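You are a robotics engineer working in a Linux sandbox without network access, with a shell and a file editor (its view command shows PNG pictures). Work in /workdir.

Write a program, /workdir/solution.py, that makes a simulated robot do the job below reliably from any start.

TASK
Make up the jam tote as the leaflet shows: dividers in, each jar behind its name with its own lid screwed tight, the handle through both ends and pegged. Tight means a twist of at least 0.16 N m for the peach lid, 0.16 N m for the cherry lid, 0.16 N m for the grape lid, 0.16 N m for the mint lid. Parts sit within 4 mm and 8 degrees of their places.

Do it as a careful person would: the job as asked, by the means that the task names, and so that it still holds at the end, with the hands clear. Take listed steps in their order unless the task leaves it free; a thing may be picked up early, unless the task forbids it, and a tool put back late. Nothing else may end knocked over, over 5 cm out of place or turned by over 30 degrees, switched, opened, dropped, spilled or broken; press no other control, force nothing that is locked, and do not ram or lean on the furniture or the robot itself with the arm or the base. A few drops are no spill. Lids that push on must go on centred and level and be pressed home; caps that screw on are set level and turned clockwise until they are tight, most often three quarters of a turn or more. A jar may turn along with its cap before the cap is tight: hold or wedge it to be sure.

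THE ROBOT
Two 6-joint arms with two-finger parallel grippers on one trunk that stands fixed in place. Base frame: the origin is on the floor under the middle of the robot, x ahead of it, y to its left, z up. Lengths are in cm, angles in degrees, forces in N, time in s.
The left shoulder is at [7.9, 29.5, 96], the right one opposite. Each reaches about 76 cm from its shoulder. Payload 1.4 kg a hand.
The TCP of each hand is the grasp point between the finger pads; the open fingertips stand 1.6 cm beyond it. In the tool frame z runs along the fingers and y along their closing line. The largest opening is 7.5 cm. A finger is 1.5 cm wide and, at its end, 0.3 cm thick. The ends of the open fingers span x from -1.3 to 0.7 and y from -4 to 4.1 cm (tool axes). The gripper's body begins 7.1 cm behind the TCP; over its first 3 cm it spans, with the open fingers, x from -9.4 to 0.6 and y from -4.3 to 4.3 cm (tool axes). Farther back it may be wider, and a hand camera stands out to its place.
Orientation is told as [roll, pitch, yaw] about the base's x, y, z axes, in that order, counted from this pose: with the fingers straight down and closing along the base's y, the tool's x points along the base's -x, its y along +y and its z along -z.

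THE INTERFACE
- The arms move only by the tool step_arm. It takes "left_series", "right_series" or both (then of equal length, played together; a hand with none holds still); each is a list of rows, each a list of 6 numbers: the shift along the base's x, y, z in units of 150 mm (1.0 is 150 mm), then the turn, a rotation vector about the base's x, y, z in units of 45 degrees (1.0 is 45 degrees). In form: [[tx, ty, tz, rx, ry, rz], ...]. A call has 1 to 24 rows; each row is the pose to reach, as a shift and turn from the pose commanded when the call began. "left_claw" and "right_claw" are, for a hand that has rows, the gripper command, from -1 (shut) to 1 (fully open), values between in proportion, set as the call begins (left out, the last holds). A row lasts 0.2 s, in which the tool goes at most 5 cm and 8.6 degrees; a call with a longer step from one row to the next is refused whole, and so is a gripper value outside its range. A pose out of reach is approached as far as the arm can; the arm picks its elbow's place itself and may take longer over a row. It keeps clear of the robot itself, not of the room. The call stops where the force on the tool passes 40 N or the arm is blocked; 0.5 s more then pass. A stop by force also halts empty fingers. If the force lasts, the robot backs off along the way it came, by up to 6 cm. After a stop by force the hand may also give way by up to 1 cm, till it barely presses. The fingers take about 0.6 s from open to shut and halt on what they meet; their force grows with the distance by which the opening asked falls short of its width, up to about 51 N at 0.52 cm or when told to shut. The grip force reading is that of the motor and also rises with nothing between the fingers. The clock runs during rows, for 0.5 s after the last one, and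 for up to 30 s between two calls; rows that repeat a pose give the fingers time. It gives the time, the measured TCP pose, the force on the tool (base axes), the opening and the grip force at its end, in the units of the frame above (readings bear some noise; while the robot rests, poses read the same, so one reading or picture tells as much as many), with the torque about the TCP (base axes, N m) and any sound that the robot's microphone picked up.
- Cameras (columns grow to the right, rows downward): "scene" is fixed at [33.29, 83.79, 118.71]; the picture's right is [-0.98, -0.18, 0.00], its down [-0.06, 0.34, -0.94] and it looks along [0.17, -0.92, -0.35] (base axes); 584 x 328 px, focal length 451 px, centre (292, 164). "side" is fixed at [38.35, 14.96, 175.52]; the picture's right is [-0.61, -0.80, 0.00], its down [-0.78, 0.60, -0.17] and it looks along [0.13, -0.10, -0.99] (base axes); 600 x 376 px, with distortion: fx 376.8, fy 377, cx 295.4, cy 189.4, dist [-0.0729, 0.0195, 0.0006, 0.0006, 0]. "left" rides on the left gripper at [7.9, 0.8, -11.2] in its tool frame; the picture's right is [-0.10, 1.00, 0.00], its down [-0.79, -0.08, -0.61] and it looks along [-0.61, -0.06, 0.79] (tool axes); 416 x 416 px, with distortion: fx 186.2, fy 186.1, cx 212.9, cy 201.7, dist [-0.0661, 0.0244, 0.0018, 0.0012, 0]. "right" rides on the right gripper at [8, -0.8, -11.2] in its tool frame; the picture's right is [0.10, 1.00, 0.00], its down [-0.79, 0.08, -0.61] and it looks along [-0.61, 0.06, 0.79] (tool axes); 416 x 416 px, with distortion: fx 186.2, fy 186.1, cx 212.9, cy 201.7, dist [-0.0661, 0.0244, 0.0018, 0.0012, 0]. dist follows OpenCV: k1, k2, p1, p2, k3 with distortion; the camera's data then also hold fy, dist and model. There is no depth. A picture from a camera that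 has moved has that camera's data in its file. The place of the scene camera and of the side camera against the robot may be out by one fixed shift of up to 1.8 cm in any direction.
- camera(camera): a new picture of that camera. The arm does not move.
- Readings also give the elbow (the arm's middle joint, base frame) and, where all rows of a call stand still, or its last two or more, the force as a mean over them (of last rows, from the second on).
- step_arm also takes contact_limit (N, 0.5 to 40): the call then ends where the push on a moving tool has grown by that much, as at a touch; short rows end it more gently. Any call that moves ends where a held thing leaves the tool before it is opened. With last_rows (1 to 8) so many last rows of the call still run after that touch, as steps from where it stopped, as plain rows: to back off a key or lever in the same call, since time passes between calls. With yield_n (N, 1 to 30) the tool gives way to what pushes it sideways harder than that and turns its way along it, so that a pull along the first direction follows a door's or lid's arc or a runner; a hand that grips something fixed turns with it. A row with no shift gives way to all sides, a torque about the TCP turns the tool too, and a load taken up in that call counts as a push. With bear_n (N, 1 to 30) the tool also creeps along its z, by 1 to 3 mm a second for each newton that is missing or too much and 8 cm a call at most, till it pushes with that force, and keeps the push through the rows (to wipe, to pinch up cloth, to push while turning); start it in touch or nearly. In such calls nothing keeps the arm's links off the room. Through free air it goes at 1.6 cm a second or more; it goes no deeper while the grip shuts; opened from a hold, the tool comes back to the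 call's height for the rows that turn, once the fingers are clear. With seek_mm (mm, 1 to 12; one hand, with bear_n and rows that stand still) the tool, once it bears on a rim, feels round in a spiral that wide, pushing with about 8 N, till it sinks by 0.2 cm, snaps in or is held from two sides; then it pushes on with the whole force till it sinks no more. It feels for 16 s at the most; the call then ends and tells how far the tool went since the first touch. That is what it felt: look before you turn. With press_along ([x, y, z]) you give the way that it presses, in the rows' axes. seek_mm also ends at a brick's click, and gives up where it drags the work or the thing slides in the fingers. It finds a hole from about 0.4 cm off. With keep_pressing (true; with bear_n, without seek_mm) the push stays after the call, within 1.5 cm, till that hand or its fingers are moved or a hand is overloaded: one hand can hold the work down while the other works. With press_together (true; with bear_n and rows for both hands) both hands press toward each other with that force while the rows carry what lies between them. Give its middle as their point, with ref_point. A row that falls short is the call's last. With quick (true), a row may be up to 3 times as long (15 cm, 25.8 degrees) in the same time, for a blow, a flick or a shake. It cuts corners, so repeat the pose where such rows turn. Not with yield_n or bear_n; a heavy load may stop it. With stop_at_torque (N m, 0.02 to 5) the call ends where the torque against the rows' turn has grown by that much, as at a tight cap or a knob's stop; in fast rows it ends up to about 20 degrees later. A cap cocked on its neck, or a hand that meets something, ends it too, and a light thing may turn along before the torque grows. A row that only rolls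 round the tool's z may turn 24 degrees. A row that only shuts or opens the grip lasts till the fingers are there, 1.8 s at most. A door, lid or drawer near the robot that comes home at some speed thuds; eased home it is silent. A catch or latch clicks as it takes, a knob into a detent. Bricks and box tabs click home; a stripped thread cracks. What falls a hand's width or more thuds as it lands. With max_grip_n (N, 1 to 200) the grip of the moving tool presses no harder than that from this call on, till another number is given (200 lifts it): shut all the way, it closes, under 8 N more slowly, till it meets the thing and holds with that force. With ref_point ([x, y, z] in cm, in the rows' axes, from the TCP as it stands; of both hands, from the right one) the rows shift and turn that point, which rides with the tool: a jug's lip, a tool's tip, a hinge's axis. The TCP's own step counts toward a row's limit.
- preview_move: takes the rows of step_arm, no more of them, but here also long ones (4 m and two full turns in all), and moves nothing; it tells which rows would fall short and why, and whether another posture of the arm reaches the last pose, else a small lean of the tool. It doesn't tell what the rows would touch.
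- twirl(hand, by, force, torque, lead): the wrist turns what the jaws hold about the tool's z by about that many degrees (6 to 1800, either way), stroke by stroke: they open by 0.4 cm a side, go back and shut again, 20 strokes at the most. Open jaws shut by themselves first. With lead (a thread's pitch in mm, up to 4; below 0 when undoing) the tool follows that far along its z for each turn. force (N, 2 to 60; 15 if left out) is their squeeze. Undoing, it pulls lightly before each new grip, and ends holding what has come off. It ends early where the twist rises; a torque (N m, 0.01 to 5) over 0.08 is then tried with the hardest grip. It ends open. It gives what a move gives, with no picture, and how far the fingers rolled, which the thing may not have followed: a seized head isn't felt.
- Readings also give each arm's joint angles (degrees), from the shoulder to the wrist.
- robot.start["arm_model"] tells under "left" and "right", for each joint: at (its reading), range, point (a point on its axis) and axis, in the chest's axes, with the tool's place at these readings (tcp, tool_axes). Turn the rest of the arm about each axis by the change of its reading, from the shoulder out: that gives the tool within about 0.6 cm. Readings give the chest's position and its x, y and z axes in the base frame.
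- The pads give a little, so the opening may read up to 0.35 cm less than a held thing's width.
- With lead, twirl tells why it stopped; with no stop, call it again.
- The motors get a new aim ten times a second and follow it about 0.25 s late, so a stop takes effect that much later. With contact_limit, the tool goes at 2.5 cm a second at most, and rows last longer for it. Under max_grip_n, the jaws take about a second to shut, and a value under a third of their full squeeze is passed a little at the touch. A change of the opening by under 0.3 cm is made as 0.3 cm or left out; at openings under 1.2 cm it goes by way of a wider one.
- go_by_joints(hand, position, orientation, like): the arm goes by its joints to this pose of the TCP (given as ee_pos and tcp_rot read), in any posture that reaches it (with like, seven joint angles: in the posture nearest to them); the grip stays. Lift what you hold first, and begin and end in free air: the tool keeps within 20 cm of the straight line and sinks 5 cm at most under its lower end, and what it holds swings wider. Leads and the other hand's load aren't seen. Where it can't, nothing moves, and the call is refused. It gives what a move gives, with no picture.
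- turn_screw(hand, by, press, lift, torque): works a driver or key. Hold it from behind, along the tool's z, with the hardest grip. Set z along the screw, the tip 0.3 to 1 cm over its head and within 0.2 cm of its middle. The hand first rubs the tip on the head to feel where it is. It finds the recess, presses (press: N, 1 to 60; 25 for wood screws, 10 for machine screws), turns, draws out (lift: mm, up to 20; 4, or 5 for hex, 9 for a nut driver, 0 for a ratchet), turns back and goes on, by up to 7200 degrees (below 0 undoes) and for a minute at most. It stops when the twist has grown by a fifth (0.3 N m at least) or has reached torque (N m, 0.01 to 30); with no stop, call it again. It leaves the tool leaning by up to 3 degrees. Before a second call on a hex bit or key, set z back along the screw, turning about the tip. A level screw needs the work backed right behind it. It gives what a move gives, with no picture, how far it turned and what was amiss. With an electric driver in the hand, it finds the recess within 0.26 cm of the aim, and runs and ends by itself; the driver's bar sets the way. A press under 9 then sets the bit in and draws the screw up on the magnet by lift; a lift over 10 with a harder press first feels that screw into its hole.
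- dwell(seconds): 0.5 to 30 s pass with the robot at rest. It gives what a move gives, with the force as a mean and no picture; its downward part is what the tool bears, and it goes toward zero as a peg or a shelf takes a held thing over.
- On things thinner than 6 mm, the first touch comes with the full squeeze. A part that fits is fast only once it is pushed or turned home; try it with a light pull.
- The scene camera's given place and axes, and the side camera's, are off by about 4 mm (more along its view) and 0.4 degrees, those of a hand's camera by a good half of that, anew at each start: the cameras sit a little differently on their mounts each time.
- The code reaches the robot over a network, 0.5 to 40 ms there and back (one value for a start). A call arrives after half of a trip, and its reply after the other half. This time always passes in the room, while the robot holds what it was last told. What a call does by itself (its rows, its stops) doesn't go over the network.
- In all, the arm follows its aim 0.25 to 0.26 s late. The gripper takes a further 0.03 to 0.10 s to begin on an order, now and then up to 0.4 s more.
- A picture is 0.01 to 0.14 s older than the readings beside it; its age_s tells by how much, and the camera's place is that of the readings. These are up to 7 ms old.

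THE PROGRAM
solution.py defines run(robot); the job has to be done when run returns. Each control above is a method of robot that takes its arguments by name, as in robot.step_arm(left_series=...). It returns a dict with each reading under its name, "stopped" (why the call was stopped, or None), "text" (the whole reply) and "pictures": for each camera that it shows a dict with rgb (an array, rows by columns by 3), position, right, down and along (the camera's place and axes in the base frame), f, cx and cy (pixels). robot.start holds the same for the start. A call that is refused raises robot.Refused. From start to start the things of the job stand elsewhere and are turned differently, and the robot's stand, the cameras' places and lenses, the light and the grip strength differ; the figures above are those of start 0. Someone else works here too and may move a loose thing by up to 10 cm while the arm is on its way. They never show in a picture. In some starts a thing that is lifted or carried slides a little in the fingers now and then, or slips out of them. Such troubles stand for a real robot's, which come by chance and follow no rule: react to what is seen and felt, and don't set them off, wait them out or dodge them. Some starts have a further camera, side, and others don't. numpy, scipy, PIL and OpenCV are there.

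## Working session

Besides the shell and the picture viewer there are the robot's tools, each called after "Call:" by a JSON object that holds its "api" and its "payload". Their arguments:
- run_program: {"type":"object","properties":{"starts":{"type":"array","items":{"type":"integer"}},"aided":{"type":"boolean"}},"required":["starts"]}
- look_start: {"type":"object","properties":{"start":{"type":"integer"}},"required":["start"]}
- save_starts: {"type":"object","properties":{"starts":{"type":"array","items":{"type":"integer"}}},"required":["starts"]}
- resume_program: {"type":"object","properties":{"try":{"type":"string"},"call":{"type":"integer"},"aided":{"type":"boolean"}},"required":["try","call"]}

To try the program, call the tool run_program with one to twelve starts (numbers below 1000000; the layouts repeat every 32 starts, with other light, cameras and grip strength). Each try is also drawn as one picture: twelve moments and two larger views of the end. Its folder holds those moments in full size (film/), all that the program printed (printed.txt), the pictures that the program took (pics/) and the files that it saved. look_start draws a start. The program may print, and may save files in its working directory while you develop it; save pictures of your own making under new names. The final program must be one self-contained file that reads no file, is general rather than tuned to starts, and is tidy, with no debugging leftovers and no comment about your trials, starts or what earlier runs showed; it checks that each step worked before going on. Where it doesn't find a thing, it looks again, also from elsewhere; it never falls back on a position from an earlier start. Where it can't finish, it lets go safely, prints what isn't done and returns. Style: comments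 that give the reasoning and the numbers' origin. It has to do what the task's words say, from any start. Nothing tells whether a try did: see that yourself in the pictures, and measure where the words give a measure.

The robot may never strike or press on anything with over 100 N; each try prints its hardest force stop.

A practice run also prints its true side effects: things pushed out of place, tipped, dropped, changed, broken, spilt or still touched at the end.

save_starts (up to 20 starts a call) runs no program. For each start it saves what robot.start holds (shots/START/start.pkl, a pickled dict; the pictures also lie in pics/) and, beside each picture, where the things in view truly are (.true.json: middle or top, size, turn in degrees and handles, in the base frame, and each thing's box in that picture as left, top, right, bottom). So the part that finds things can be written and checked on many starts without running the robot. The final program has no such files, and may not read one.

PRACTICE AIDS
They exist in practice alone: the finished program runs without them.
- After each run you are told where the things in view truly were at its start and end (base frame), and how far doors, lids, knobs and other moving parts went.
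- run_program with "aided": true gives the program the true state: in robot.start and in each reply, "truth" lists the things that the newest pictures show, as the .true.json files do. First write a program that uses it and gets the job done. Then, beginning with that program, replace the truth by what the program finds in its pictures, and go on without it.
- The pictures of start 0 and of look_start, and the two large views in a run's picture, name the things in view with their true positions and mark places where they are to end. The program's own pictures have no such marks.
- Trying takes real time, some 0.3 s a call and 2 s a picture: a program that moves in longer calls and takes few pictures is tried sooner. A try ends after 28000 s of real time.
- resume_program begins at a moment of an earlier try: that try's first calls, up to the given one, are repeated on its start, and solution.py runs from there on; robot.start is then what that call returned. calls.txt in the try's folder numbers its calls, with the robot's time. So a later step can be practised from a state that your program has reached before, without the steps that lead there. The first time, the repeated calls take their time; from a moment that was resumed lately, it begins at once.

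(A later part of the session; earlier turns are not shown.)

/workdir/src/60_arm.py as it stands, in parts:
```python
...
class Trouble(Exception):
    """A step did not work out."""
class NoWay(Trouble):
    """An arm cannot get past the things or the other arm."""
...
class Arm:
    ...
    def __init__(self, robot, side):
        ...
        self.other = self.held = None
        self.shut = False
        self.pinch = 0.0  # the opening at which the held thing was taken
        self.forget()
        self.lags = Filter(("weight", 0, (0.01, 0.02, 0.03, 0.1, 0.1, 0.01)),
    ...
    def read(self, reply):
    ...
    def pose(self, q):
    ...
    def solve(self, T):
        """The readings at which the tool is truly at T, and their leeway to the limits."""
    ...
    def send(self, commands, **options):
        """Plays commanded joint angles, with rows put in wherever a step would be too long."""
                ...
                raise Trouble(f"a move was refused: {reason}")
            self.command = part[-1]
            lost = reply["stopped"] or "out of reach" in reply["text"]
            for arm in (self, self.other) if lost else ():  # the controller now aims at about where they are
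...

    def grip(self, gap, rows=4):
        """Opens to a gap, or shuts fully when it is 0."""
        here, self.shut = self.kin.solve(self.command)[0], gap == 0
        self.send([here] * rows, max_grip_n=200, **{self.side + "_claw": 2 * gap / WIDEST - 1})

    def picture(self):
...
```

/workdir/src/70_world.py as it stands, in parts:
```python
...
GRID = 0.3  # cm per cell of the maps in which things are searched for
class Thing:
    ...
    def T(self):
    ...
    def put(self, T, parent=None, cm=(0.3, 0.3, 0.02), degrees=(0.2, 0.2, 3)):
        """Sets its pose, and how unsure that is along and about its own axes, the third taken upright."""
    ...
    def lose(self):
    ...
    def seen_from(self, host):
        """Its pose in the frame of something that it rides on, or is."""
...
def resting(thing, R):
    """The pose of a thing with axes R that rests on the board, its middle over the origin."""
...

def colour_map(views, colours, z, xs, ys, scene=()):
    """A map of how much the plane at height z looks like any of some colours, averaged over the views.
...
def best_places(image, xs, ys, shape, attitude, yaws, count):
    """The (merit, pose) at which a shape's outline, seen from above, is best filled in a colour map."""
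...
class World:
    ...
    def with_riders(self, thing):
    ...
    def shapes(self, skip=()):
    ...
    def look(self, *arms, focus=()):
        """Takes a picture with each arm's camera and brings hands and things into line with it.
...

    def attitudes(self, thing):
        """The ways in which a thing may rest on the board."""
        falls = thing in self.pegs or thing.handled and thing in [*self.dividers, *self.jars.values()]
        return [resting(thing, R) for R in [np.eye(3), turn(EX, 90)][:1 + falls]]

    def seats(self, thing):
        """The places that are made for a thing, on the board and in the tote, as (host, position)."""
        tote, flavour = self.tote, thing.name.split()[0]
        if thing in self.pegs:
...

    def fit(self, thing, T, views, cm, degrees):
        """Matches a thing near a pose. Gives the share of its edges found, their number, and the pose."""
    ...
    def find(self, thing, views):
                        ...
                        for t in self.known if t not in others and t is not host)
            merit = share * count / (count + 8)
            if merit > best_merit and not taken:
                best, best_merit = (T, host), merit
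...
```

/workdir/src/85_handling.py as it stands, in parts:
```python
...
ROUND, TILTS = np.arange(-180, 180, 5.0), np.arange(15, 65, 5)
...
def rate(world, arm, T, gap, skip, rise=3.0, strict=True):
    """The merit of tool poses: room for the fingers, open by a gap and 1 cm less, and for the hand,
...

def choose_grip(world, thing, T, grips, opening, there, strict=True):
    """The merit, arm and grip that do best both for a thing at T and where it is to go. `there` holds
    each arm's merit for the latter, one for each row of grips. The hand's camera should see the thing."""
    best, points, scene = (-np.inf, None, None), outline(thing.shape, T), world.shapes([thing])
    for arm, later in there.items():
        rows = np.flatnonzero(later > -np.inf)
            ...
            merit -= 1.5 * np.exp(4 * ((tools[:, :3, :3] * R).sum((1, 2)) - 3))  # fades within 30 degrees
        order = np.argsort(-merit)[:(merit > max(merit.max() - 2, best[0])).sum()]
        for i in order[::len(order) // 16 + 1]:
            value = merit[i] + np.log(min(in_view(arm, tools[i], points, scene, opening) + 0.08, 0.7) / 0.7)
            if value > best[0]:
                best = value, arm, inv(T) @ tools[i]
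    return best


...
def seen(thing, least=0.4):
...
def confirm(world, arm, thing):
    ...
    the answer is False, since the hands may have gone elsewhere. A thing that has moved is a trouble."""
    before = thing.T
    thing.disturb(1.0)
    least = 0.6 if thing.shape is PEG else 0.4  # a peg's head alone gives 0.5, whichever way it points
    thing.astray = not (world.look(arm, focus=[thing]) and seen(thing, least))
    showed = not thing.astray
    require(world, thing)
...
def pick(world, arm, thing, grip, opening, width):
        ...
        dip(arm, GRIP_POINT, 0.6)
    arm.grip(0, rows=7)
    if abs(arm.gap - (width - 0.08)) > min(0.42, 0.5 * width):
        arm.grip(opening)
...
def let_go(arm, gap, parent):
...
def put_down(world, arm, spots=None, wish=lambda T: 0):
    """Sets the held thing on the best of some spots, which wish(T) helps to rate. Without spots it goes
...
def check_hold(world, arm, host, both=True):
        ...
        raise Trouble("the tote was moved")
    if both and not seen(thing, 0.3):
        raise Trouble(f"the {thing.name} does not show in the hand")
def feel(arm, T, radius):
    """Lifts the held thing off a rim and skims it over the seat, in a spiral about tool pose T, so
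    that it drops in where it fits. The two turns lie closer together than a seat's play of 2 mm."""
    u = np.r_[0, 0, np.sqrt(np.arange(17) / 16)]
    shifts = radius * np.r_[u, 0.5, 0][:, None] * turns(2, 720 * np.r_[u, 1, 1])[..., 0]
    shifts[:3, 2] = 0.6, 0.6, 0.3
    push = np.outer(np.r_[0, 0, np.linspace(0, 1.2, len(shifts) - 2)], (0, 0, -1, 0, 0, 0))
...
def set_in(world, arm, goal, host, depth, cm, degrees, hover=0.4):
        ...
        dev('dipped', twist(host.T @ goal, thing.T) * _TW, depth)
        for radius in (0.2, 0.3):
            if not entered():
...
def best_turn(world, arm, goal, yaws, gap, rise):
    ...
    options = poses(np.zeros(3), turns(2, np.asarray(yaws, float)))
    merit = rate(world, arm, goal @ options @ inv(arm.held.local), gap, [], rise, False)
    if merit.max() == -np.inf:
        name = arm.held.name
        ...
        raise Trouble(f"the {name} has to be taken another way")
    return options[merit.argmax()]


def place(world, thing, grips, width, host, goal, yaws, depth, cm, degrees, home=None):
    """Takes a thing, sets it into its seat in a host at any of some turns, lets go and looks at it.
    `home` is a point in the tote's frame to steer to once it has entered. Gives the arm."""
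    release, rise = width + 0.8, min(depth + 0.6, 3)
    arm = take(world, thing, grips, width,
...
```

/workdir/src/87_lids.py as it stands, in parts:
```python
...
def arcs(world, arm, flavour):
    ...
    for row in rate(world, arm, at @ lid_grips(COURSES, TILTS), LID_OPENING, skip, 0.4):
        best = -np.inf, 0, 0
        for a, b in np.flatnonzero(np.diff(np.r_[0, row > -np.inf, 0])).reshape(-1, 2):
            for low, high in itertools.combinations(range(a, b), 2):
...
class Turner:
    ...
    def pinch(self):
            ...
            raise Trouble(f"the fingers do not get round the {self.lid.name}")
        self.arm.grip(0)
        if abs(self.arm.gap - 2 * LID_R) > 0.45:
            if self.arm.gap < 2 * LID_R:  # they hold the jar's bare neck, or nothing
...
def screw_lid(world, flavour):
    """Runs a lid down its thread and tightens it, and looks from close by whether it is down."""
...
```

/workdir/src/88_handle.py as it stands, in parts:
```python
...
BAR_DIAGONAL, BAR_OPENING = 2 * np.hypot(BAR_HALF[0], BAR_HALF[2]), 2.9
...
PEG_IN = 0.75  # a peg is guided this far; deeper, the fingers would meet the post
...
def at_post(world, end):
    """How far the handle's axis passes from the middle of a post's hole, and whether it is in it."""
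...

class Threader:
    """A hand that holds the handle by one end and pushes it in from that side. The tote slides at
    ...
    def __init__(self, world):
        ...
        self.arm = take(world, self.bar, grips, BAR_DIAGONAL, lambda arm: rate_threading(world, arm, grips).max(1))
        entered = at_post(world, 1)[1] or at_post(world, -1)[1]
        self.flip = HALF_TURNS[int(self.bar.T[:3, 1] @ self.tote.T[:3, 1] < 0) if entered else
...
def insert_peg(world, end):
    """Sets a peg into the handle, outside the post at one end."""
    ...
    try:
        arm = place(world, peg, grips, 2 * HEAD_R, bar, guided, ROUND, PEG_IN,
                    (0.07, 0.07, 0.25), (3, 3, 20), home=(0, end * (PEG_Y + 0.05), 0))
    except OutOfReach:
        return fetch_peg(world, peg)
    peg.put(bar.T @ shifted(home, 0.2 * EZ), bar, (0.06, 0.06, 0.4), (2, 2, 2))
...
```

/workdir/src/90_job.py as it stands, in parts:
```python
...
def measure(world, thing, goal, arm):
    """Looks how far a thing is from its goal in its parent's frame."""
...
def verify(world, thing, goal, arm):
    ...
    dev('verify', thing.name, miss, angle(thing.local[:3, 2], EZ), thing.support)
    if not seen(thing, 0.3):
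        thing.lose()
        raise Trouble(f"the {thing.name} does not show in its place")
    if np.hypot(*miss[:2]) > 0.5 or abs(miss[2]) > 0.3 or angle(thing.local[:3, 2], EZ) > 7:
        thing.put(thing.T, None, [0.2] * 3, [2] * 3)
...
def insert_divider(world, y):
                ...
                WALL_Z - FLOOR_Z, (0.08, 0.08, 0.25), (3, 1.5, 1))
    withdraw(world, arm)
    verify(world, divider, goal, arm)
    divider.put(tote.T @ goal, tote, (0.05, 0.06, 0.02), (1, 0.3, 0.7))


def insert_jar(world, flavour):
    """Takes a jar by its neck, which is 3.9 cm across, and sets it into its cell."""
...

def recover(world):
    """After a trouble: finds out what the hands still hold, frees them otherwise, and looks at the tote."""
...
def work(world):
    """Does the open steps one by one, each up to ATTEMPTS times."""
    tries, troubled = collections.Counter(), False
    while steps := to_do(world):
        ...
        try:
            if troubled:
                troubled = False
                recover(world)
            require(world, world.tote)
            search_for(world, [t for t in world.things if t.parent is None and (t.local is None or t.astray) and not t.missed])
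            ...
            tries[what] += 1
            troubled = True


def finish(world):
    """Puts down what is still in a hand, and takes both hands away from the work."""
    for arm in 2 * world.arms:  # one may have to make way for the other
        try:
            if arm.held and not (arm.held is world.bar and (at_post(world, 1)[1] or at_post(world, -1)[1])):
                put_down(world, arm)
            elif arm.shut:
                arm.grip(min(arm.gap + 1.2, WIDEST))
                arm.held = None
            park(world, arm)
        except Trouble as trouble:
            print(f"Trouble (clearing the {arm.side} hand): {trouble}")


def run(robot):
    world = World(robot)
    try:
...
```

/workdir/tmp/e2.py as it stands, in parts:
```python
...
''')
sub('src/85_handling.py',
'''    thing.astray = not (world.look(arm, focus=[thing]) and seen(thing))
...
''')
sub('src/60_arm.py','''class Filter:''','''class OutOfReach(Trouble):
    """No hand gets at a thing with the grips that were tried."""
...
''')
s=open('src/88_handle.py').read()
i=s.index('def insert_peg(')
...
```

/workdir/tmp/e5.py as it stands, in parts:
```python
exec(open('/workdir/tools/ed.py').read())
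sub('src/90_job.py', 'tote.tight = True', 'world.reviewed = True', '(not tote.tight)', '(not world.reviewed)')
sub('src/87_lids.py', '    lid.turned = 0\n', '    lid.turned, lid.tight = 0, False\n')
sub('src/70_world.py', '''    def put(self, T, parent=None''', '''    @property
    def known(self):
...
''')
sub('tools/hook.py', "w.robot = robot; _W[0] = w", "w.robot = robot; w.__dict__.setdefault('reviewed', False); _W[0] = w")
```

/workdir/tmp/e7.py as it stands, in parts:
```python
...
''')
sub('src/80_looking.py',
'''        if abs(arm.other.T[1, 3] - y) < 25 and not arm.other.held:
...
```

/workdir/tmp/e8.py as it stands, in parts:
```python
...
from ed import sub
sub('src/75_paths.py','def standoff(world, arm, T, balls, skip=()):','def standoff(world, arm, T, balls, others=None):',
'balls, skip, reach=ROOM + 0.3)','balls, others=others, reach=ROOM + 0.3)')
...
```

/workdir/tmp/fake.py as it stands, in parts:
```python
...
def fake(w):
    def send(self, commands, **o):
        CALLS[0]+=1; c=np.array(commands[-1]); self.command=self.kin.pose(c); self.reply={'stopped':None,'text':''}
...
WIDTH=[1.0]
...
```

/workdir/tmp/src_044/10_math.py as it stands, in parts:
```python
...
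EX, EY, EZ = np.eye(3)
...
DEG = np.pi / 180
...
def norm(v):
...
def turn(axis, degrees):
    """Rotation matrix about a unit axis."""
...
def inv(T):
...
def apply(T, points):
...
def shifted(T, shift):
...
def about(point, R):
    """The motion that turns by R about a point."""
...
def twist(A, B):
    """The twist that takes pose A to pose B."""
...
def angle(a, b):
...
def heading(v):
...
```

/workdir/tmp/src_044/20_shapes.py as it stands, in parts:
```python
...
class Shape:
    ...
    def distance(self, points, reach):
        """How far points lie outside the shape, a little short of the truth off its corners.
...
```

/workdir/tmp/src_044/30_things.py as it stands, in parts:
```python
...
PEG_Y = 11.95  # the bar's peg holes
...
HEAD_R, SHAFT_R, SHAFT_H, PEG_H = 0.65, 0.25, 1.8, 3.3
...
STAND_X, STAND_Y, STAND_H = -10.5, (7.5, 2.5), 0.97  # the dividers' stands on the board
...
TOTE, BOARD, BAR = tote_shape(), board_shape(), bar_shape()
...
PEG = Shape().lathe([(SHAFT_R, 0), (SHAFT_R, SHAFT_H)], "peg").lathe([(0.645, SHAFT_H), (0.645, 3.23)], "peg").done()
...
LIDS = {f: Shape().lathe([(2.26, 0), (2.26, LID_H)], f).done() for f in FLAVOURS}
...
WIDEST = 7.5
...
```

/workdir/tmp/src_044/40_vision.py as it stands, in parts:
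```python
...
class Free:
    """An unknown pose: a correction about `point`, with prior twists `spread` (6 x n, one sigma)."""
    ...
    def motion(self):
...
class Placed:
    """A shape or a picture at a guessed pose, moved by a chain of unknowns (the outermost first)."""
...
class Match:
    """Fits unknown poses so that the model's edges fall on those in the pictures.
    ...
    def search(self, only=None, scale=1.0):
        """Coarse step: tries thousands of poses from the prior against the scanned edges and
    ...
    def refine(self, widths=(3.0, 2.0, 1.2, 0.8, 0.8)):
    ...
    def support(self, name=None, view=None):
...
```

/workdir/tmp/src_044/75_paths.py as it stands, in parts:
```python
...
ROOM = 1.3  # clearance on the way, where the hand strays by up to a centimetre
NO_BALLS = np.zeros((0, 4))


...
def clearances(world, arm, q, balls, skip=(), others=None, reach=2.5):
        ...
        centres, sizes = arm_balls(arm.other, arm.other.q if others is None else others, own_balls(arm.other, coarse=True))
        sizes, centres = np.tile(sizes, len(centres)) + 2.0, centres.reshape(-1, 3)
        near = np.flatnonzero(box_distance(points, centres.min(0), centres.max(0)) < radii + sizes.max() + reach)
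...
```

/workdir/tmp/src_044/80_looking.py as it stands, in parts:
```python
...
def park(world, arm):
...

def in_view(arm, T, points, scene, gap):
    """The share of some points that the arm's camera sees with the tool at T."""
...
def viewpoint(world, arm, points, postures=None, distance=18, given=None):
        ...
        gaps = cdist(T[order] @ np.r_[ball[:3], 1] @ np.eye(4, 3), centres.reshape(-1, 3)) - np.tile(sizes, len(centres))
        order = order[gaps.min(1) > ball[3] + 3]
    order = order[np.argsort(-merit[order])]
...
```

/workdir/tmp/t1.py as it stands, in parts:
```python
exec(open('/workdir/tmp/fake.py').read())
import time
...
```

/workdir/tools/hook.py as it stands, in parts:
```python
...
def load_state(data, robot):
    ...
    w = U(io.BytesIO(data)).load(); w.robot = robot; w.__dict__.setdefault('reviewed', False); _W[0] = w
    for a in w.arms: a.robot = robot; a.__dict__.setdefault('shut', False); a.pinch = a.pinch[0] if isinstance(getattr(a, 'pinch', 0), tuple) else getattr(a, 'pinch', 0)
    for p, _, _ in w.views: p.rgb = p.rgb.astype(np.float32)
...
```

```bash
cd /workdir && cp -r src tmp/src_046 && cat > tmp/e6.py <<'EOF'
exec(open('/workdir/tools/ed.py').read())
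sub('src/75_paths.py', 'np.tile(sizes, len(centres)) + 2.0,', 'np.tile(sizes, len(centres)) + ARMS_APART,',
'NO_BALLS = np.zeros((0, 4))\n', 'ARMS_APART = 3.5  # on top of that; the robot itself halts the arms some 5 cm from each other\n')
sub('src/80_looking.py', 'order = order[gaps.min(1) > ball[3] + 3]', 'order = order[gaps.min(1) > ball[3] + ARMS_APART + ROOM]',
'''def in_view(arm''', '''def park_both(world):
    for arm in 2 * world.arms:  # one may have to make way for the other
        with contextlib.suppress(NoWay):
            if not holds_bar_in_post(world, arm):
                park(world, arm)


def in_view(arm''')
sub('src/88_handle.py', '''class Threader:''', '''def holds_bar_in_post(world, arm):
    return arm.held is world.bar and (at_post(world, 1)[1] or at_post(world, -1)[1])


class Threader:''',
'entered = at_post(world, 1)[1] or at_post(world, -1)[1]', 'entered = holds_bar_in_post(world, self.arm)',
'''    try:
        arm = place(world, peg, grips, 2 * HEAD_R, bar, guided, ROUND, PEG_IN,
                    (0.07, 0.07, 0.25), (3, 3, 20), home=(0, end * (PEG_Y + 0.05), 0))
''', '''    try:  # the fingers open wide, since one that touched the peg would draw it out again
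        arm = place(world, peg, grips, 2 * HEAD_R, bar, guided, ROUND, PEG_IN,
                    (0.07, 0.07, 0.25), (3, 3, 20), home=(0, end * (PEG_Y + 0.05), 0), release=2.2)
''',
'''    withdraw(world, arm)
    for _ in range(3):
        if measure(''', '''    withdraw(world, arm)
    if arm.thud:
        peg.lose()
        raise Trouble("the peg was heard to fall")
    for _ in range(3):
        if measure(''')
sub('src/60_arm.py', '''        self.shut = False
''', '''        self.shut = False
        self.thud = False  # heard since the fingers last moved
''', '''            self.command = part[-1]
''', '''            self.command, self.thud = part[-1], self.thud or "thud" in reply["text"]
''',
'''    def grip(self, gap, rows=4):
        """Opens to a gap, or shuts fully when it is 0."""
        here, self.shut = self.kin.solve(self.command)[0], gap == 0
        self.send([here] * rows, max_grip_n=200, **{self.side + "_claw": 2 * gap / WIDEST - 1})
''', '''    def grip(self, gap, rows=4, force=200):
        """Opens to a gap, or shuts fully when it is 0."""
        here, self.shut, self.thud = self.kin.solve(self.command)[0], gap == 0, False
        self.send([here] * rows, max_grip_n=force, **{self.side + "_claw": 2 * gap / WIDEST - 1})

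    def grasp(self):
        """Shuts slowly till the fingers touch, since at full speed they strike, and then squeezes."""
        self.grip(0, force=7)
        self.grip(0, rows=2)
''')
sub('src/87_lids.py', '        self.arm.grip(0)\n', '        self.arm.grasp()\n')
sub('src/85_handling.py', '''    world.look(arm, focus=[thing])
    cm = 0.15''', '''    before = thing.T
    world.look(arm, focus=[thing])
    if norm(twist(before, thing.T)[:3]) > 0.4:  # either it was touched, or a neighbour misleads the camera
        raise Trouble(f"the {thing.name} seems to have moved")
    cm = 0.15''',
'''    arm.grip(0, rows=7)
''', '''    arm.grasp()
''',
'''        order = np.argsort(-merit)[:(merit > max(merit.max() - 2, best[0])).sum()]
        for i in order[::len(order) // 16 + 1]:
            value = merit[i] + np.log(min(in_view(arm, tools[i], points, scene, opening) + 0.08, 0.7) / 0.7)
            if value > best[0]:
                best = value, arm, inv(T) @ tools[i]
    return best
''', '''        value, i = best_in_view(world, arm, thing, T, tools, merit, opening)
        if value > best[0]:
            best = value, arm, inv(T) @ tools[i]
    return best
''',
'''    best, points, scene = (-np.inf, None, None), outline(thing.shape, T), world.shapes([thing])
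''', '''    best = -np.inf, None, None
''',
'''def choose_grip(''', '''def best_in_view(world, arm, thing, T, tools, merit, gap):
    """The merit and index of the best of some tool poses, given that the hand's camera should see a thing at T."""
    points, scene = outline(thing.shape, T), [(BOARD, np.eye(4))] + [(t.solid, t.T) for t in world.known if t is not thing]
    order = np.argsort(-merit)[:(merit > merit.max() - 2).sum()]
    return max(((merit[i] + 1.5 * np.log(min(in_view(arm, tools[i], points, scene, gap) + 0.08, 0.7) / 0.7), i)
                for i in order[::len(order) // 24 + 1]), default=(-np.inf, 0))


def choose_grip(''',
''' The hand's camera should see the thing."""
    best = -np''', '''"""
    best = -np''',
'''    merit = rate(world, arm, goal @ options @ inv(arm.held.local), gap, [], rise, False)
''', '''    tools = goal @ options @ inv(arm.held.local)
    merit = rate(world, arm, tools, gap, [], rise, False)
''',
'''    return options[merit.argmax()]
''', '''    return options[best_in_view(world, arm, arm.held, goal, tools, merit, gap)[1] if arm.held.shape is PEG else merit.argmax()]
''',
'if both and not seen(thing, 0.3):', 'if both and thing.support[0] < 0.3:',
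'''    u = np.r_[0, 0, np.sqrt(np.arange(17) / 16)]
    shifts = radius * np.r_[u, 0.5, 0][:, None] * turns(2, 720 * np.r_[u, 1, 1])[..., 0]
''', '''    rounds = int(np.ceil(radius / 0.17))
    u = np.r_[0, 0, np.sqrt(np.linspace(0, 1, 8 * rounds + 1))]
    shifts = radius * np.r_[u, 0.5, 0][:, None] * turns(2, 360 * rounds * np.r_[u, 1, 1])[..., 0]
''', 'The two turns lie closer', 'Its rounds lie closer',
'for radius in (0.2, 0.3):', 'for radius in (0.3, 0.5) if attempt else (0.2, 0.3):',
'cm, degrees, home=None):', 'cm, degrees, home=None, release=0.8):',
'''    release, rise = width + 0.8, min''', '''    release, rise = width + release, min''',
'''once it has entered. Gives the arm."""''', '''once it has entered, and `release` is how far the
    fingers open. Gives the arm."""''')
sub('src/70_world.py', 'merit = share * count / (count + 8)\n', 'merit = share * count / (count + 8) - 0.1 * (host is self.bar)  # the handle\'s edges pass for a peg\'s\n')
sub('src/90_job.py', 'abs(miss[2]) > 0.3', 'miss[2] > 0.3',
'    if not seen(thing, 0.3):\n        thing.lose()', '    if not seen(thing, 0.4 if thing.shape is PEG else 0.3):\n        thing.lose()',
'''def recover(world):''', '''def recover(world, trouble):''',
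'''            withdraw(world, arm)
    arm, tote = min''', '''            withdraw(world, arm)
    if isinstance(trouble, NoWay):
        park_both(world)
    arm, tote = min''',
'''    tries, troubled = collections.Counter(), False''', '''    tries, troubles = collections.Counter(), []''',
'''            if troubled:
                troubled = False
                recover(world)
''', '''            if troubles:
                recover(world, troubles.pop())
''', '            troubled = True\n', '            troubles.append(trouble)\n',
'''    for arm in 2 * world.arms:  # one may have to make way for the other
        try:
            if arm.held and not (arm.held is world.bar and (at_post(world, 1)[1] or at_post(world, -1)[1])):
                put_down(world, arm)
            elif arm.shut:
                arm.grip(min(arm.gap + 1.2, WIDEST))
                arm.held = None
            park(world, arm)
        except Trouble as trouble:
            print(f"Trouble (clearing the {arm.side} hand): {trouble}")
''', '''    for arm in 2 * world.arms:
        try:
            if arm.held and not holds_bar_in_post(world, arm):
                put_down(world, arm)
            elif arm.shut:
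                let_go(arm, min(arm.gap + 1.2, WIDEST), None) if arm.held else arm.grip(min(arm.gap + 1.2, WIDEST))
            park_both(world)
        except Trouble as trouble:
            print(f"Trouble (clearing the {arm.side} hand): {trouble}")
''')
sub('tools/hook.py', "a.__dict__.setdefault('shut', False);", "a.__dict__.setdefault('shut', False); a.thud = False;")
sub('tmp/fake.py', "def send(self, commands, **o):", "def send(self, commands, **o):")
EOF
python3 tmp/e6.py && cat > tmp/t2.py <<'EOF'
exec(open('/workdir/tmp/fake.py').read())
import time
w=state('runs/046_start211/state_0385*'); fake(w); WIDTH[0]=4.45
t=time.time()
try: recover(w,NoWay()); print([a.T[:3,3].round() for a in w.arms]); screw_lid(w,'mint')
except Trouble as e: print('TR',e)
print(time.time()-t)
w=state('runs/046_start202/state_*peg-the-handles-left*'); f=approach
def approach(w,a,T,*k): print(a.side,T[:3,3].round(1),heading(np.cross(T[:3,1],EZ)).round(),angle(T[:3,2],-EZ).round()); f(w,a,T,*k)
fake(w); insert_peg(w,-1)
w=state('runs/046_start203/state_*right-divider*'); fake(w); insert_jar(w,'peach')
EOF
OMP_NUM_THREADS=1 python3 tmp/t2.py 2>&1 | grep -v "^stroke\|^dipped" | cut -c1-200
```

```text
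[array([-23.,  36.,  26.]), array([-1.,  1., 12.])]
turner mint left 55 -50.0 -70.0 
turner mint right 15 95.0 72.5 
centred [0. 0.] [0.01 0.01] (0.7, 100) 
down 4.29999999999764 [0.01 0.01] (0.7, 100) 
6.1354005336761475
Traceback (most recent call last):
  File "/workdir/tmp/t2.py", line 10, in <module>
    fake(w); insert_peg(w,-1)
             ~~~~~~~~~~^^^^^^
  File "/workdir/src/88_handle.py", line 185, in insert_peg
    arm = place(world, peg, grips, 2 * HEAD_R, bar, guided, ROUND, PEG_IN,
  File "/workdir/src/85_handling.py", line 389, in place
    arm = take(world, thing, grips, width,
  File "/workdir/src/85_handling.py", line 220, in take
    pick(world, arm, thing, grip, opening, width)
    ~~~~^^^^^^^^^^^^^^^^^^^^^^^^^^^^^^^^^^^^^^^^^
  File "<string>", line 30, in pick
  File "/workdir/src/85_handling.py", line 181, in pick
    approach(world, arm, thing.T @ grip, opening)
    ~~~~~~~~^^^^^^^^^^^^^^^^^^^^^^^^^^^^^^^^^^^^^
  File "/workdir/tmp/t2.py", line 9, in approach
    def approach(w,a,T,*k): print(a.side,T[:3,3].round(1),heading(np.cross(T[:3,1],EZ)).round(),angle(T[:3,2],-EZ).round()); f(w,a,T,*k)
                                                          ^^^^^^^^^^^^^^^^^^^^^^^^^^^^^^^^^^^
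AttributeError: 'float' object has no attribute 'round'
```

```bash
cd /workdir && cat > tmp/e7.py <<'EOF'
exec(open('/workdir/tools/ed.py').read())
s=open('/workdir/src/90_job.py').read()
a=s.index('def finish(world)'); b=s.index('def run(robot)')
s=s[:a]+'''def finish(world):
    """Puts down what is still in a hand, and takes both hands away from the work."""
    for arm in 2 * world.arms:  # a second round for what went wrong in the first
        try:
            if holds_bar_in_post(world, arm):
                let_go(arm, BAR_OPENING, None)
            elif arm.held:
                put_down(world, arm)
            elif arm.shut:
                arm.grip(min(arm.gap + 1.2, WIDEST))
            park(world, arm)
        except Trouble as trouble:
            print(f"Trouble (clearing the {arm.side} hand): {trouble}")


'''+s[b:]
open('/workdir/src/90_job.py','w').write(s)
EOF
python3 tmp/e7.py; sed -i 's/heading(np.cross(T\[:3,1\],EZ)).round(),angle(T\[:3,2\],-EZ).round()/round(heading(np.cross(T[:3,1],EZ))),round(angle(T[:3,2],-EZ))/' tmp/t2.py; sed -i '/^try: recover/,/^print(time/d' tmp/t2.py; OMP_NUM_THREADS=1 python3 tmp/t2.py 2>&1 | grep -v "^stroke\|^dipped" | cut -c1-200; cat src/40_vision.py | sed -n '95,284p'
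```

```text
right [-10.5  -8.5   3.9] 90 26
right [ -0.5 -12.2  15.7] -5 25
sits [ 0.01 -0.15 -0.  ]
right [ -0.4 -12.4  15.1] 70 45
verify peg [0.  0.  0.1] 0.00011459347208369784 (0.7, 100)
left [ 4.1 23.5  5.6] 30 60
left [-0.1  8.5 10.2] -90 60
verify peach jar [-0.  0. -0.] 0.0003106821180213089 (0.7, 100)
        offsets = np.array([-clean, -0.35, 0.35, clean])
        probes = self.pixels[None] + offsets[:, None, None] * self.across[None]
        far, material, normal, owner = (a.reshape(4, len(seen), *a.shape[1:])
                                        for a in cast(scene, camera, picture.rays(probes)))
        depth = np.linalg.norm(seen, axis=1)
        slack = 0.25 + 0.012 * depth
        bend = lambda a, b: np.linalg.norm(normal[a] - normal[b], axis=1)
        far = np.minimum(far, 1e3)
        visible = far[1:3].min(0) > depth - slack
        own = ((owner[1:3] == self.owner) & (far[1:3] < depth + 2 * slack)).any(0)
        differ = (material[1] != material[2]) | (bend(1, 2) > 0.5) | (np.abs(far[1] - far[2]) > 4 * slack)
        wide = ((material[0] == material[1]) & (material[3] == material[2])
                & (bend(0, 1) < 0.8) & (bend(2, 3) < 0.8))
        self.sides = material[1:3].T
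        self.keep(visible & own & differ & wide)

    def keep(self, mask):
        for name in ("owner", "index", "local", "pixels", "across", "sides"):
            setattr(self, name, getattr(self, name)[mask])

    def scan(self, picture, reach):
        """Looks across each edge. Gives the offsets (px), the contrast there and a 0 to 1 score
        for how much the picture at each offset looks like that edge."""
        t = np.arange(-2 * reach - 4, 2 * reach + 5) / 2
        line = self.pixels[:, None] + t[None, :, None] * self.across[:, None]
        along = self.across[:, None, ::-1] * [1, -1]
        profile = sum(picture.colours(line + s * along) for s in (-1.2, 0, 1.2)) / 3
        contrast = np.linalg.norm(profile[:, 6:-2] - profile[:, 2:-6], axis=2)
        score = contrast ** 2 / (contrast ** 2 + (12 + 0.12 * profile[:, 4:-4].mean(2)) ** 2)
        light = profile ** GAMMA
        contrast = np.linalg.norm(light[:, 6:-2] - light[:, 2:-6], axis=2)
        tint = chroma(profile)
        for side, seen in zip(self.sides.T, (tint[:, :-8], tint[:, 8:])):
            like = likeness(seen, CHROMA[side][:, None])
            like[side == UNKNOWN] = 0.7
            like = np.maximum(like, GLOSSY[side][:, None] * 0.6 * np.exp(-(seen * seen).sum(2) / 0.04))
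            score *= 0.2 + 0.8 * like
        return t[4:-4], contrast, score * picture.inside(line[:, 4:-4], 1)


class Free:
    """An unknown pose: a correction about `point`, with prior twists `spread` (6 x n, one sigma)."""

    def __init__(self, point, spread):
        self.point, self.spread = np.array(point, float), np.array(spread, float)
        self.z = np.zeros(self.spread.shape[1])
        self.cov = self.spread @ self.spread.T

    def motion(self):
        x = self.spread @ self.z
        return shifted(about(self.point, exp_rot(x[3:])), x[:3])

    def sigma(self, point, directions):
        """The uncertainty that is left at a point, along the worst of the given directions."""
        J = np.array([np.r_[d, np.cross(point - self.point, d)] for d in directions])
        return float(np.sqrt(np.linalg.eigvalsh(J @ self.cov @ J.T).max()))


class Placed:
    """A shape or a picture at a guessed pose, moved by a chain of unknowns (the outermost first)."""

    def __init__(self, what, guess, chain=(), name=None, measure=True):
        self.what, self.guess, self.chain, self.name, self.measure = what, guess, tuple(chain), name, measure

    @property
    def T(self):
        T = self.guess
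        for free in reversed(self.chain):
            T = free.motion() @ T
        return T


class Match:
    """Fits unknown poses so that the model's edges fall on those in the pictures.
    views is a list of (placed picture, list of placed shapes)."""

    def __init__(self, views):
        self.views = views
        self.free = list({id(f): f for camera, scene in views for p in [camera] + scene for f in p.chain}.values())
        ends = np.cumsum([len(f.z) for f in self.free])
        self.slot = {id(f): slice(end - len(f.z), end) for f, end in zip(self.free, ends)}
        self.rng = np.random.default_rng(0)

    @property
    def z(self):
        return np.concatenate([f.z for f in self.free])

    @z.setter
    def z(self, value):
        for f in self.free:
            f.z = value[self.slot[id(f)]].copy()

    def predict(self, spacing, clean):
        self.edges = [Edges(camera.what, camera.T, [(p.what, p.T) for p in scene],
                            [i for i, p in enumerate(scene) if p.measure], spacing, clean)
                      for camera, scene in self.views]

    def linearise(self):
        """Moves the samples to the present poses; gives their shift across the edge per unknown."""
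        rows = []
        for (camera, scene), edges in zip(self.views, self.edges):
            world = np.zeros((len(edges.owner), 3))
            for i in np.unique(edges.owner):
                world[edges.owner == i] = apply(scene[i].T, edges.local[edges.owner == i])
            eye = camera.T
            seen = apply(inv(eye), world)
            edges.pixels = camera.what.project(seen)
            slope = np.stack([((camera.what.project(seen + 0.01 * e) - edges.pixels) * edges.across).sum(1)
                              for e in np.eye(3)], 1) / 0.01 @ eye[:3, :3].T
            slope[~camera.what.inside(edges.pixels, -30)] = 0
            J = np.zeros((len(world), len(self.z)))
            for f in self.free:
                sign = np.array([f in p.chain for p in scene], float)[edges.owner] - (f in camera.chain)
                lever = world - apply(f.motion(), f.point)
                J[:, self.slot[id(f)]] = sign[:, None] * np.c_[slope, np.cross(lever, slope)] @ f.spread
            rows.append(J)
        return np.vstack(rows)

    def scan(self, reach):
        scans = [e.scan(camera.what, reach) for (camera, _), e in zip(self.views, self.edges) if len(e.owner)]
        return scans[0][0], np.vstack([s[1] for s in scans]), np.vstack([s[2] for s in scans])

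    def search(self, only=None, scale=1.0):
        """Coarse step: tries thousands of poses from the prior against the scanned edges and
        narrows down on the best. With `only`, just those unknowns are varied."""
        self.predict(5, 1.0)
        J = self.linearise()
        vary = np.zeros(J.shape[1], bool)
        for f in only or self.free:
            vary[self.slot[id(f)]] = True
        moves = np.abs(J[:, vary]).sum(1) > 0
        if moves.sum() < 6:
            return
        J = J[moves][:, vary]
        spread = scale * np.percentile(np.linalg.norm(J, axis=1), 75)
        reach = int(np.clip(3 * spread, 6, 45))
        score = self.scan(reach)[2][moves].astype(np.float32)
        rows, start = np.arange(len(J)) * score.shape[1], self.z[vary]
        tries = self.rng.normal(size=(2500, vary.sum())) * scale
        tries[0] = 0
        for blur in np.geomspace(max(0.3 * spread, 1.2), 1.0, 6):
            wide = cv2.dilate(score, np.ones((1, 2 * int(blur) + 1), np.uint8))
            wide = cv2.GaussianBlur(wide, (0, 1), 1.5 * blur, borderType=cv2.BORDER_CONSTANT).ravel()
            at = np.clip(np.rint(2 * (tries @ J.T + reach)), 0, score.shape[1] - 1).astype(int)
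            merit = wide[at + rows].sum(1) - 0.25 * ((start + tries) ** 2).sum(1)
            best = tries[np.argsort(-merit)[:40]]
            jitter = self.rng.normal(size=(1200, 40)) @ (best - best.mean(0)) / np.sqrt(40)
            tries = np.vstack([best, best[self.rng.integers(0, 40, 1200)] + 0.5 * jitter])
        z = self.z
        z[vary] += best[0]
        self.z = z

    def refine(self, widths=(3.0, 2.0, 1.2, 0.8, 0.8)):
        """Fine step: Gauss-Newton on the sub-pixel offsets of the nearest fitting edges."""
        for i, width in enumerate(widths):
            if i in (0, 2):
                self.predict(3, 1.8)
            J = self.linearise()
            self.offset = self.weight = self.hit = np.zeros(len(J))
            if len(J) < 3:
                return self
            t, contrast, score = self.scan(int(2.5 * width) + 2)
            left, mid, right = contrast[:, :-2], contrast[:, 1:-1], contrast[:, 2:]
            peaks = (mid >= left) & (mid > right)
            pick = (peaks * score[:, 1:-1] * np.exp(-0.5 * (t[1:-1] / (1.3 * width)) ** 2)).argmax(1)
            at = np.arange(len(J)), pick
            curve = np.minimum(left[at] - 2 * mid[at] + right[at], -1e-6)
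            self.offset = t[1:-1][pick] + np.clip(0.25 * (left[at] - right[at]) / curve, -0.25, 0.25)
            quality = score[:, 1:-1][at] * peaks[at]
            z, step = self.z, np.zeros(J.shape[1])
            for _ in range(4):
                # Samples count as 0.7 px each, thrice their scatter, since neighbours err alike.
                self.weight = quality / (1 + ((self.offset - J @ step) / (0.6 * width)) ** 2) ** 2 / 0.7 ** 2
                H = (J.T * self.weight) @ J + np.eye(len(z))
                step = np.linalg.solve(H, J.T @ (self.weight * self.offset) - z)
            self.z = z + step
            self.offset = self.offset - J @ step
            self.hit = np.minimum(quality / 0.3, 1) * np.exp(-0.5 * (self.offset / 0.7) ** 2)
        cov = np.linalg.inv(H)
        for f in self.free:
            f.cov = f.spread @ cov[self.slot[id(f)], self.slot[id(f)]] @ f.spread.T
        self.cov = cov
        return self

    def support(self, name=None, view=None):
        """The share of a thing's expected edge samples that were found, and their number."""
        chosen = np.concatenate([np.array([(name is None or p.name == name) and view in (None, k)
                                           for p in scene], bool)[edges.owner]
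                                 for k, ((_, scene), edges) in enumerate(zip(self.views, self.edges))])
        return (float(self.hit[chosen].mean()) if chosen.any() else 0.0), int(chosen.sum())
```

```bash
cd /workdir
python3 - <<'EOF'
exec(open('/workdir/tools/ed.py').read())
sub('src/85_handling.py','1.5 * np.log(min(in_view(arm, tools[i], points, scene, gap) + 0.08, 0.7) / 0.7)','2 * np.log(in_view(arm, tools[i], points, scene, gap) + 0.15)')
EOF
OMP_NUM_THREADS=1 python3 tmp/t2.py 2>&1 | grep "^left\|^right"; for r in 032_start14 044_start128 046_start206; do echo == $r; grep TRUTH runs/$r/dev.txt | tail -1 | tr ';' '\n' | grep "handle bar"; grep -A9 "left the tool" runs/$r/dev.txt | grep -v "TRUTH\|STATE" | cut -c1-170 | sed -n 2,9p; done; grep -B1 "TRUTH" runs/046_start206/dev.txt | head -0; grep -A14 "left the tool" runs/046_start206/dev.txt | grep "travel calls.*right" | cut -c1-120; python3 tools/mont.py tmp/m.png 0.55 2 - runs/032_start14/film/$(ls runs/032_start14/film | tail -1) $(ls runs/044_start128/look*.jpg | tail -1)
```

```text
right [-10.5  -8.5   3.9] 90 26
right [ -0.5 -12.2  15.7] -5 25
right [ -0.4 -12.4  15.1] 70 45
left [ 4.  24.1  5.6] -15 60
left [-0.1  8.5 10.2] -90 60
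== 032_start14
[22] travel TROUBLE the move with the handle went wrong: stopped in row 7 (right hand): the held thing left the tool; the commanded pose is now the measured one
[23] travel calls 1 0.0s left at [-25.2  32.   26.2] course -10 tilt 15 q [  6. -98.  92.  83.   4.  15.] err [0.08 0.08 0.63]
[25] travel TROUBLE the move with the handle went wrong: it slipped out
[25] PRINT Trouble (put the handle through both ends): the move with the handle went wrong: it slipped out
[30] travel calls 2 0.2s right at [-0.38 -3.65 12.56] course 40 tilt 52 q [ 23. -48.  71.  20. -22.  -1.] err [-0.   -0.09  0.03]
[31] look True 0.6s r 0.80/1625 [ 0.04  0.05 -0.  ] | tote 0.85/1131 [ 0.09  0.04  0.   -0.02 -0.08 -0.48]
[31] recover calls 6 1.1s 
[32] travel calls 1 0.2s right at [ -1.49 -23.46   8.49] course 5 tilt 37 q [  5. -55.  85.  25.  -8.   7.] err [-0.11  0.26 -0.1 ]
== 044_start128
 handle bar [71.4, -3.0, 75.5] yaw -89.0 tilt 90
[752] travel TROUBLE the handle slipped out
[752] PRINT Trouble (put the handle through both ends): the handle slipped out
[756] travel calls 2 0.0s left at [-2.84  1.24 10.25] course -9 tilt 41 q [-26. -54.  81.  24.  -6. -14.] err [ 0.09 -0.21  0.03]
[757] look True 0.3s l 0.82/1381 [-0.02 -0.02 -0.01] | tote 0.84/913 [ 0.01 -0.03  0.03  0.03 -0.08  0.16]
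[757] recover calls 5 0.5s 
[758] travel calls 1 0.1s left at [-21.4  24.8  26.2] course -10 tilt 15 q [  2. -90.  84.  82.   6.  14.] err [0.04 0.04 0.14]
[760] travel calls 2 0.0s right at [  3.63 -21.04   5.91] course 77 tilt 48 q [  5. -29.  44.  56. -49. -60.] err [ 0.15 -0.11  0.14]
== 046_start206
[851] pick TROUBLE the handle slipped out
[851] PRINT Trouble (put the handle through both ends): the handle slipped out
[855] travel calls 2 0.0s left at [-4.01 -0.93 12.04] course -138 tilt 25 q [-40. -47.  62.  50.  -7.  96.] err [ 0.01  0.06 -0.04]
[856] look True 0.2s l 0.84/779 [ 0.   -0.05  0.05] | tote 0.89/379 [-0.03  0.03 -0.01 -0.18 -0.06 -0.09]
[856] recover calls 5 0.5s 
[858] travel calls 2 0.0s left at [-22.2  32.   26.2] course -10 tilt 15 q [  6. -93.  86.  82.   4.  15.] err [0.02 0.03 0.03]
[860] travel calls 2 0.0s right at [ 10.7  -17.2   11.16] course 30 tilt 48 q [ 12. -36.  51.  28.  -6. -19.] err [-0.02  0.14 -0.03]
[860] travel calls 2 0.0s right at [ 10.7  -17.2   11.16] course 30 tilt 48 q [ 12. -36.  51.  28.  -6. -19.] err [-0.02
[863] travel calls 1 0.1s right at [ 10.91 -17.23   4.6 ] course 93 tilt 49 q [ 10. -32.  61.  19. -25. -84.] err [-0.01
```

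View /workdir/tmp/m.png

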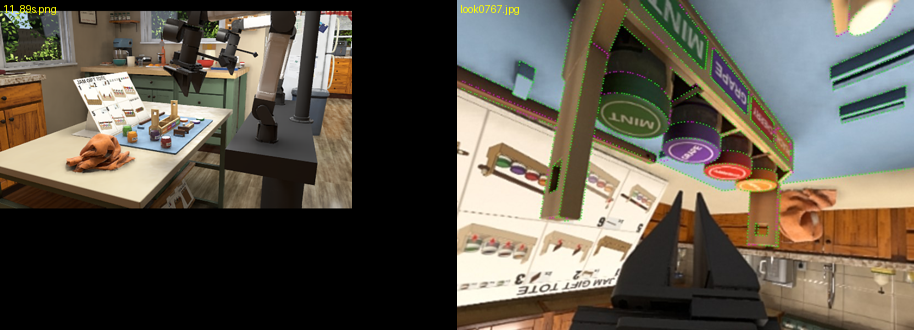

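```bash
cd /workdir && cat > tmp/e8.py <<'EOF'
exec(open('/workdir/tools/ed.py').read())
s=open('/workdir/src/70_world.py').read()
a=s.index('    def attitudes(self'); b=s.index('    def seats(self')
s=s[:a]+'''    def attitudes(self, thing):
        """The ways in which a thing may rest on the board."""
        ways = [np.eye(3)]
        if thing in self.pegs or thing.handled and thing not in self.lids.values():
            ways.append(turn(EY if thing is self.bar else EX, 90))
        return [resting(thing, R) for R in ways]

'''+s[b:]
a=s.index('    def fit(self')
s=s[:a]+'''    def fit(self, thing, T, views, cm, degrees, leaning=False):
        """Matches a thing near a pose, level or perhaps leaning on something. Gives a merit, which is
        about the share of its edges that were found, and the pose."""
        upright = T[2, 2] > 0.7
        lean = min(0.3, 1 / thing.shape.radius) if leaning else (5 if thing in self.pegs and upright else 0.3) * DEG
        yaw = 0.01 if upright and len(thing.yaws) == 1 else degrees
        free = Free(apply(T, thing.shape.middle), np.diag([cm, cm, 0.5 if leaning else 0.03, lean, lean, yaw * DEG]))
        group = self.with_riders(thing)
        placed = [Placed(t.shape, T @ t.seen_from(thing), [free], t, t is thing or t.shape in LIDS.values()) for t in group]
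        rest = self.shapes(group)
        match = Match([(Placed(picture, camera), placed + [Placed(*s, measure=False) for s in rest + hands])
                       for picture, camera, hands in views])
        for _ in range(1 + leaning):
            match.search()
        share, count = match.refine().support()
        T = free.motion() @ T
        sunk = apply(T, thing.solid.points)[:, 2].min() < (-0.2 if on_board(T) else BOARD.low[0, 2] - 0.2)
        return share * count / (count + 8) - 0.08 * leaning - sunk, T

    def guesses(self, thing, views):
        """Where a thing may be: at its seats, and where its colour shows. Each is (host, arguments of fit)."""
        xs, ys, others = np.arange(-24, 22, GRID), np.arange(-36, 36, GRID), self.with_riders(thing)
        level, leaning = [(host, host.T @ pose(p) if host else pose(p), 0.3, 3, False) for host, p in self.seats(thing)], []
        for attitude in self.attitudes(thing):
            z = min(apply(attitude, thing.shape.middle + EZ * (thing in self.pegs))[2], 2.6)
            yaws = thing.yaws if attitude[2, 2] > 0.7 or len(thing.yaws) > 1 else np.arange(0, 360, 20)
            for rise in (0, 0.9) if thing.handled and thing not in self.pegs else (0,):
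                image = colour_map(views, {t.colour for t in others}, z + rise, xs, ys, self.shapes(others))
                places = [T for merit, T in best_places(image, xs, ys, thing.shape, attitude, yaws, 2 if rise else 4) if merit > 0.12]
                if thing in self.pegs and attitude[2, 2] < 0.7:  # the map shows its head, but hardly its thin shaft
                    places = [about(apply(T, (0, 0, 2.5)), turn(EZ, yaw)) @ T for T in places for yaw in (0, 180, 90, 270)]
                (leaning if rise else level).extend(
                    (None, shifted(T, (rise + (0 if on_board(T) else BOARD.low[0, 2])) * EZ), 0.6, np.ptp(yaws) / len(yaws), rise > 0)
                    for T in places)
        return level + leaning

    def find(self, thing, views):
        """Searches the views for a thing and takes the best place if its edges are there."""
        best, best_merit = None, 0.43  # true places score 0.55 to 0.85, false ones up to 0.35
        inside, others = np.array([c.mean(0) for c in thing.solid.corners]), self.with_riders(thing)
        for host, T, cm, degrees, leaning in self.guesses(thing, views):
            merit, T = self.fit(thing, T, views, cm, degrees, leaning)
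            merit -= 0.1 * (host is self.bar)  # the handle's edges may pass for a peg's
            points = apply(T, inside)
            taken = any((t.solid.distance(apply(inv(t.T), points), np.ones(len(points))) < 0.1).any()
                        for t in self.known if t not in others and t is not host)
            if merit > best_merit and not taken:
                best, best_merit = (T, host, *[((0.3, 0.3, 0.2), (2, 2, 3))][0] * leaning), merit
            if best_merit > 0.65 and not thing.handled:
                break
        if best is not None:
            thing.put(*best)
            for y in STAND_Y if thing in self.dividers else ():  # a stand keeps a divider straight
                seat = pose((thing.T[0, 3], y, 0))
                if abs(seat[0, 3] - STAND_X) < 2 and np.abs(thing.T - seat).max() < 0.3:
                    thing.put(seat, None, (0.3, 0.05, 0.02), (0.2, 0.2, 0.5))
        return best is not None
'''
s=s.replace("(T, host, *[((0.3, 0.3, 0.2), (2, 2, 3))][0] * leaning), merit","(T, host, (0.3, 0.3, 0.2), (2, 2, 3)) if leaning else (T, host), merit")
s=s.replace('''def colour_map(''','''def on_board(T):
    return (np.abs(T[:2, 3]) < BOARD.high[0, :2]).all()


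def colour_map(''')
open('/workdir/src/70_world.py','w').write(s)
EOF
python3 tmp/e8.py; cat > tmp/t3.py <<'EOF'
exec(open('/workdir/tools/st.py').read())
import time
for f,pick_,truth in (('045_start0/state_0040*',0,'(-6.2,4.4,0.8) 70'),('045_start15/state_0033*',0,'(-7.9,9.2,.8) 113'),('045_start6/state_0058*',0,'(-6.8,3.7,1.1) 52'),('046_start203/state_0089*',1,'(9.6,32,1.4)'),(sorted(glob.glob('/workdir/runs/044_start128/state_07*trouble*'))[1][14:],2,'(15.4,1,.7) 90')):
    w=state('/workdir/runs/'+f)
    t=[[d for d in w.dividers if d.handled and d.parent is None] or w.dividers,[w.jars['peach']],[w.bar]][pick_][0]; t.handled=True
    t0=time.time(); r=[]
    for g in w.guesses(t,w.views[-3:]):
        m,T=w.fit(t,g[1],w.views[-3:],*g[2:]); r.append((round(m,2),g[4],apply(T,t.shape.middle).round(1),round(angle(T[:3,2],EZ))))
    print(f,truth,len(w.views),'%.1fs'%(time.time()-t0),*sorted(r,key=lambda x:-x[0])[:3],sep='\n   ')
EOF
OMP_NUM_THREADS=1 python3 tmp/t3.py
```

```text
045_start0/state_0040*
   (-6.2,4.4,0.8) 70
   4
   1.1s
   (np.float64(0.56), False, array([-10.5,   2.5,   1.6]), 0)
   (np.float64(0.45), False, array([-6. ,  4.3,  0.2]), 90)
   (np.float64(0.44), True, array([-6.2,  4.3,  0.7]), 73)
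045_start15/state_0033*
   (-7.9,9.2,.8) 113
   4
   1.1s
   (np.float64(0.75), False, array([-10.4,   2.5,   1.6]), 0)
   (np.float64(0.57), True, array([-7.8,  9.3,  0.7]), 68)
   (np.float64(0.44), False, array([-7.9,  9.1,  0.2]), 90)
045_start6/state_0058*
   (-6.8,3.7,1.1) 52
   4
   1.1s
   (np.float64(0.5), False, array([-10.5,   2.1,   1.6]), 0)
   (np.float64(0.49), False, array([-10.5,   2.1,   1.6]), 0)
   (np.float64(0.45), True, array([-10.5,   2.2,   1.7]), 3)
046_start203/state_0089*
   (9.6,32,1.4)
   4
   1.1s
   (np.float64(0.41), False, array([ 8.5, 31.8,  1.6]), 0)
   (np.float64(0.4), False, array([ 9.3, 31.8,  1.6]), 0)
   (np.float64(0.35), False, array([0.2, 5.6, 2.4]), 0)
044_start128/state_0761_trouble.pkl
   (15.4,1,.7) 90
   4
   2.4s
   (np.float64(0.53), False, array([11.6, -4.3,  1.8]), 0)
   (np.float64(0.33), True, array([11.5, -2.3,  1.9]), 89)
   (np.float64(0.32), True, array([11.4, -1.5,  1.9]), 3)
```

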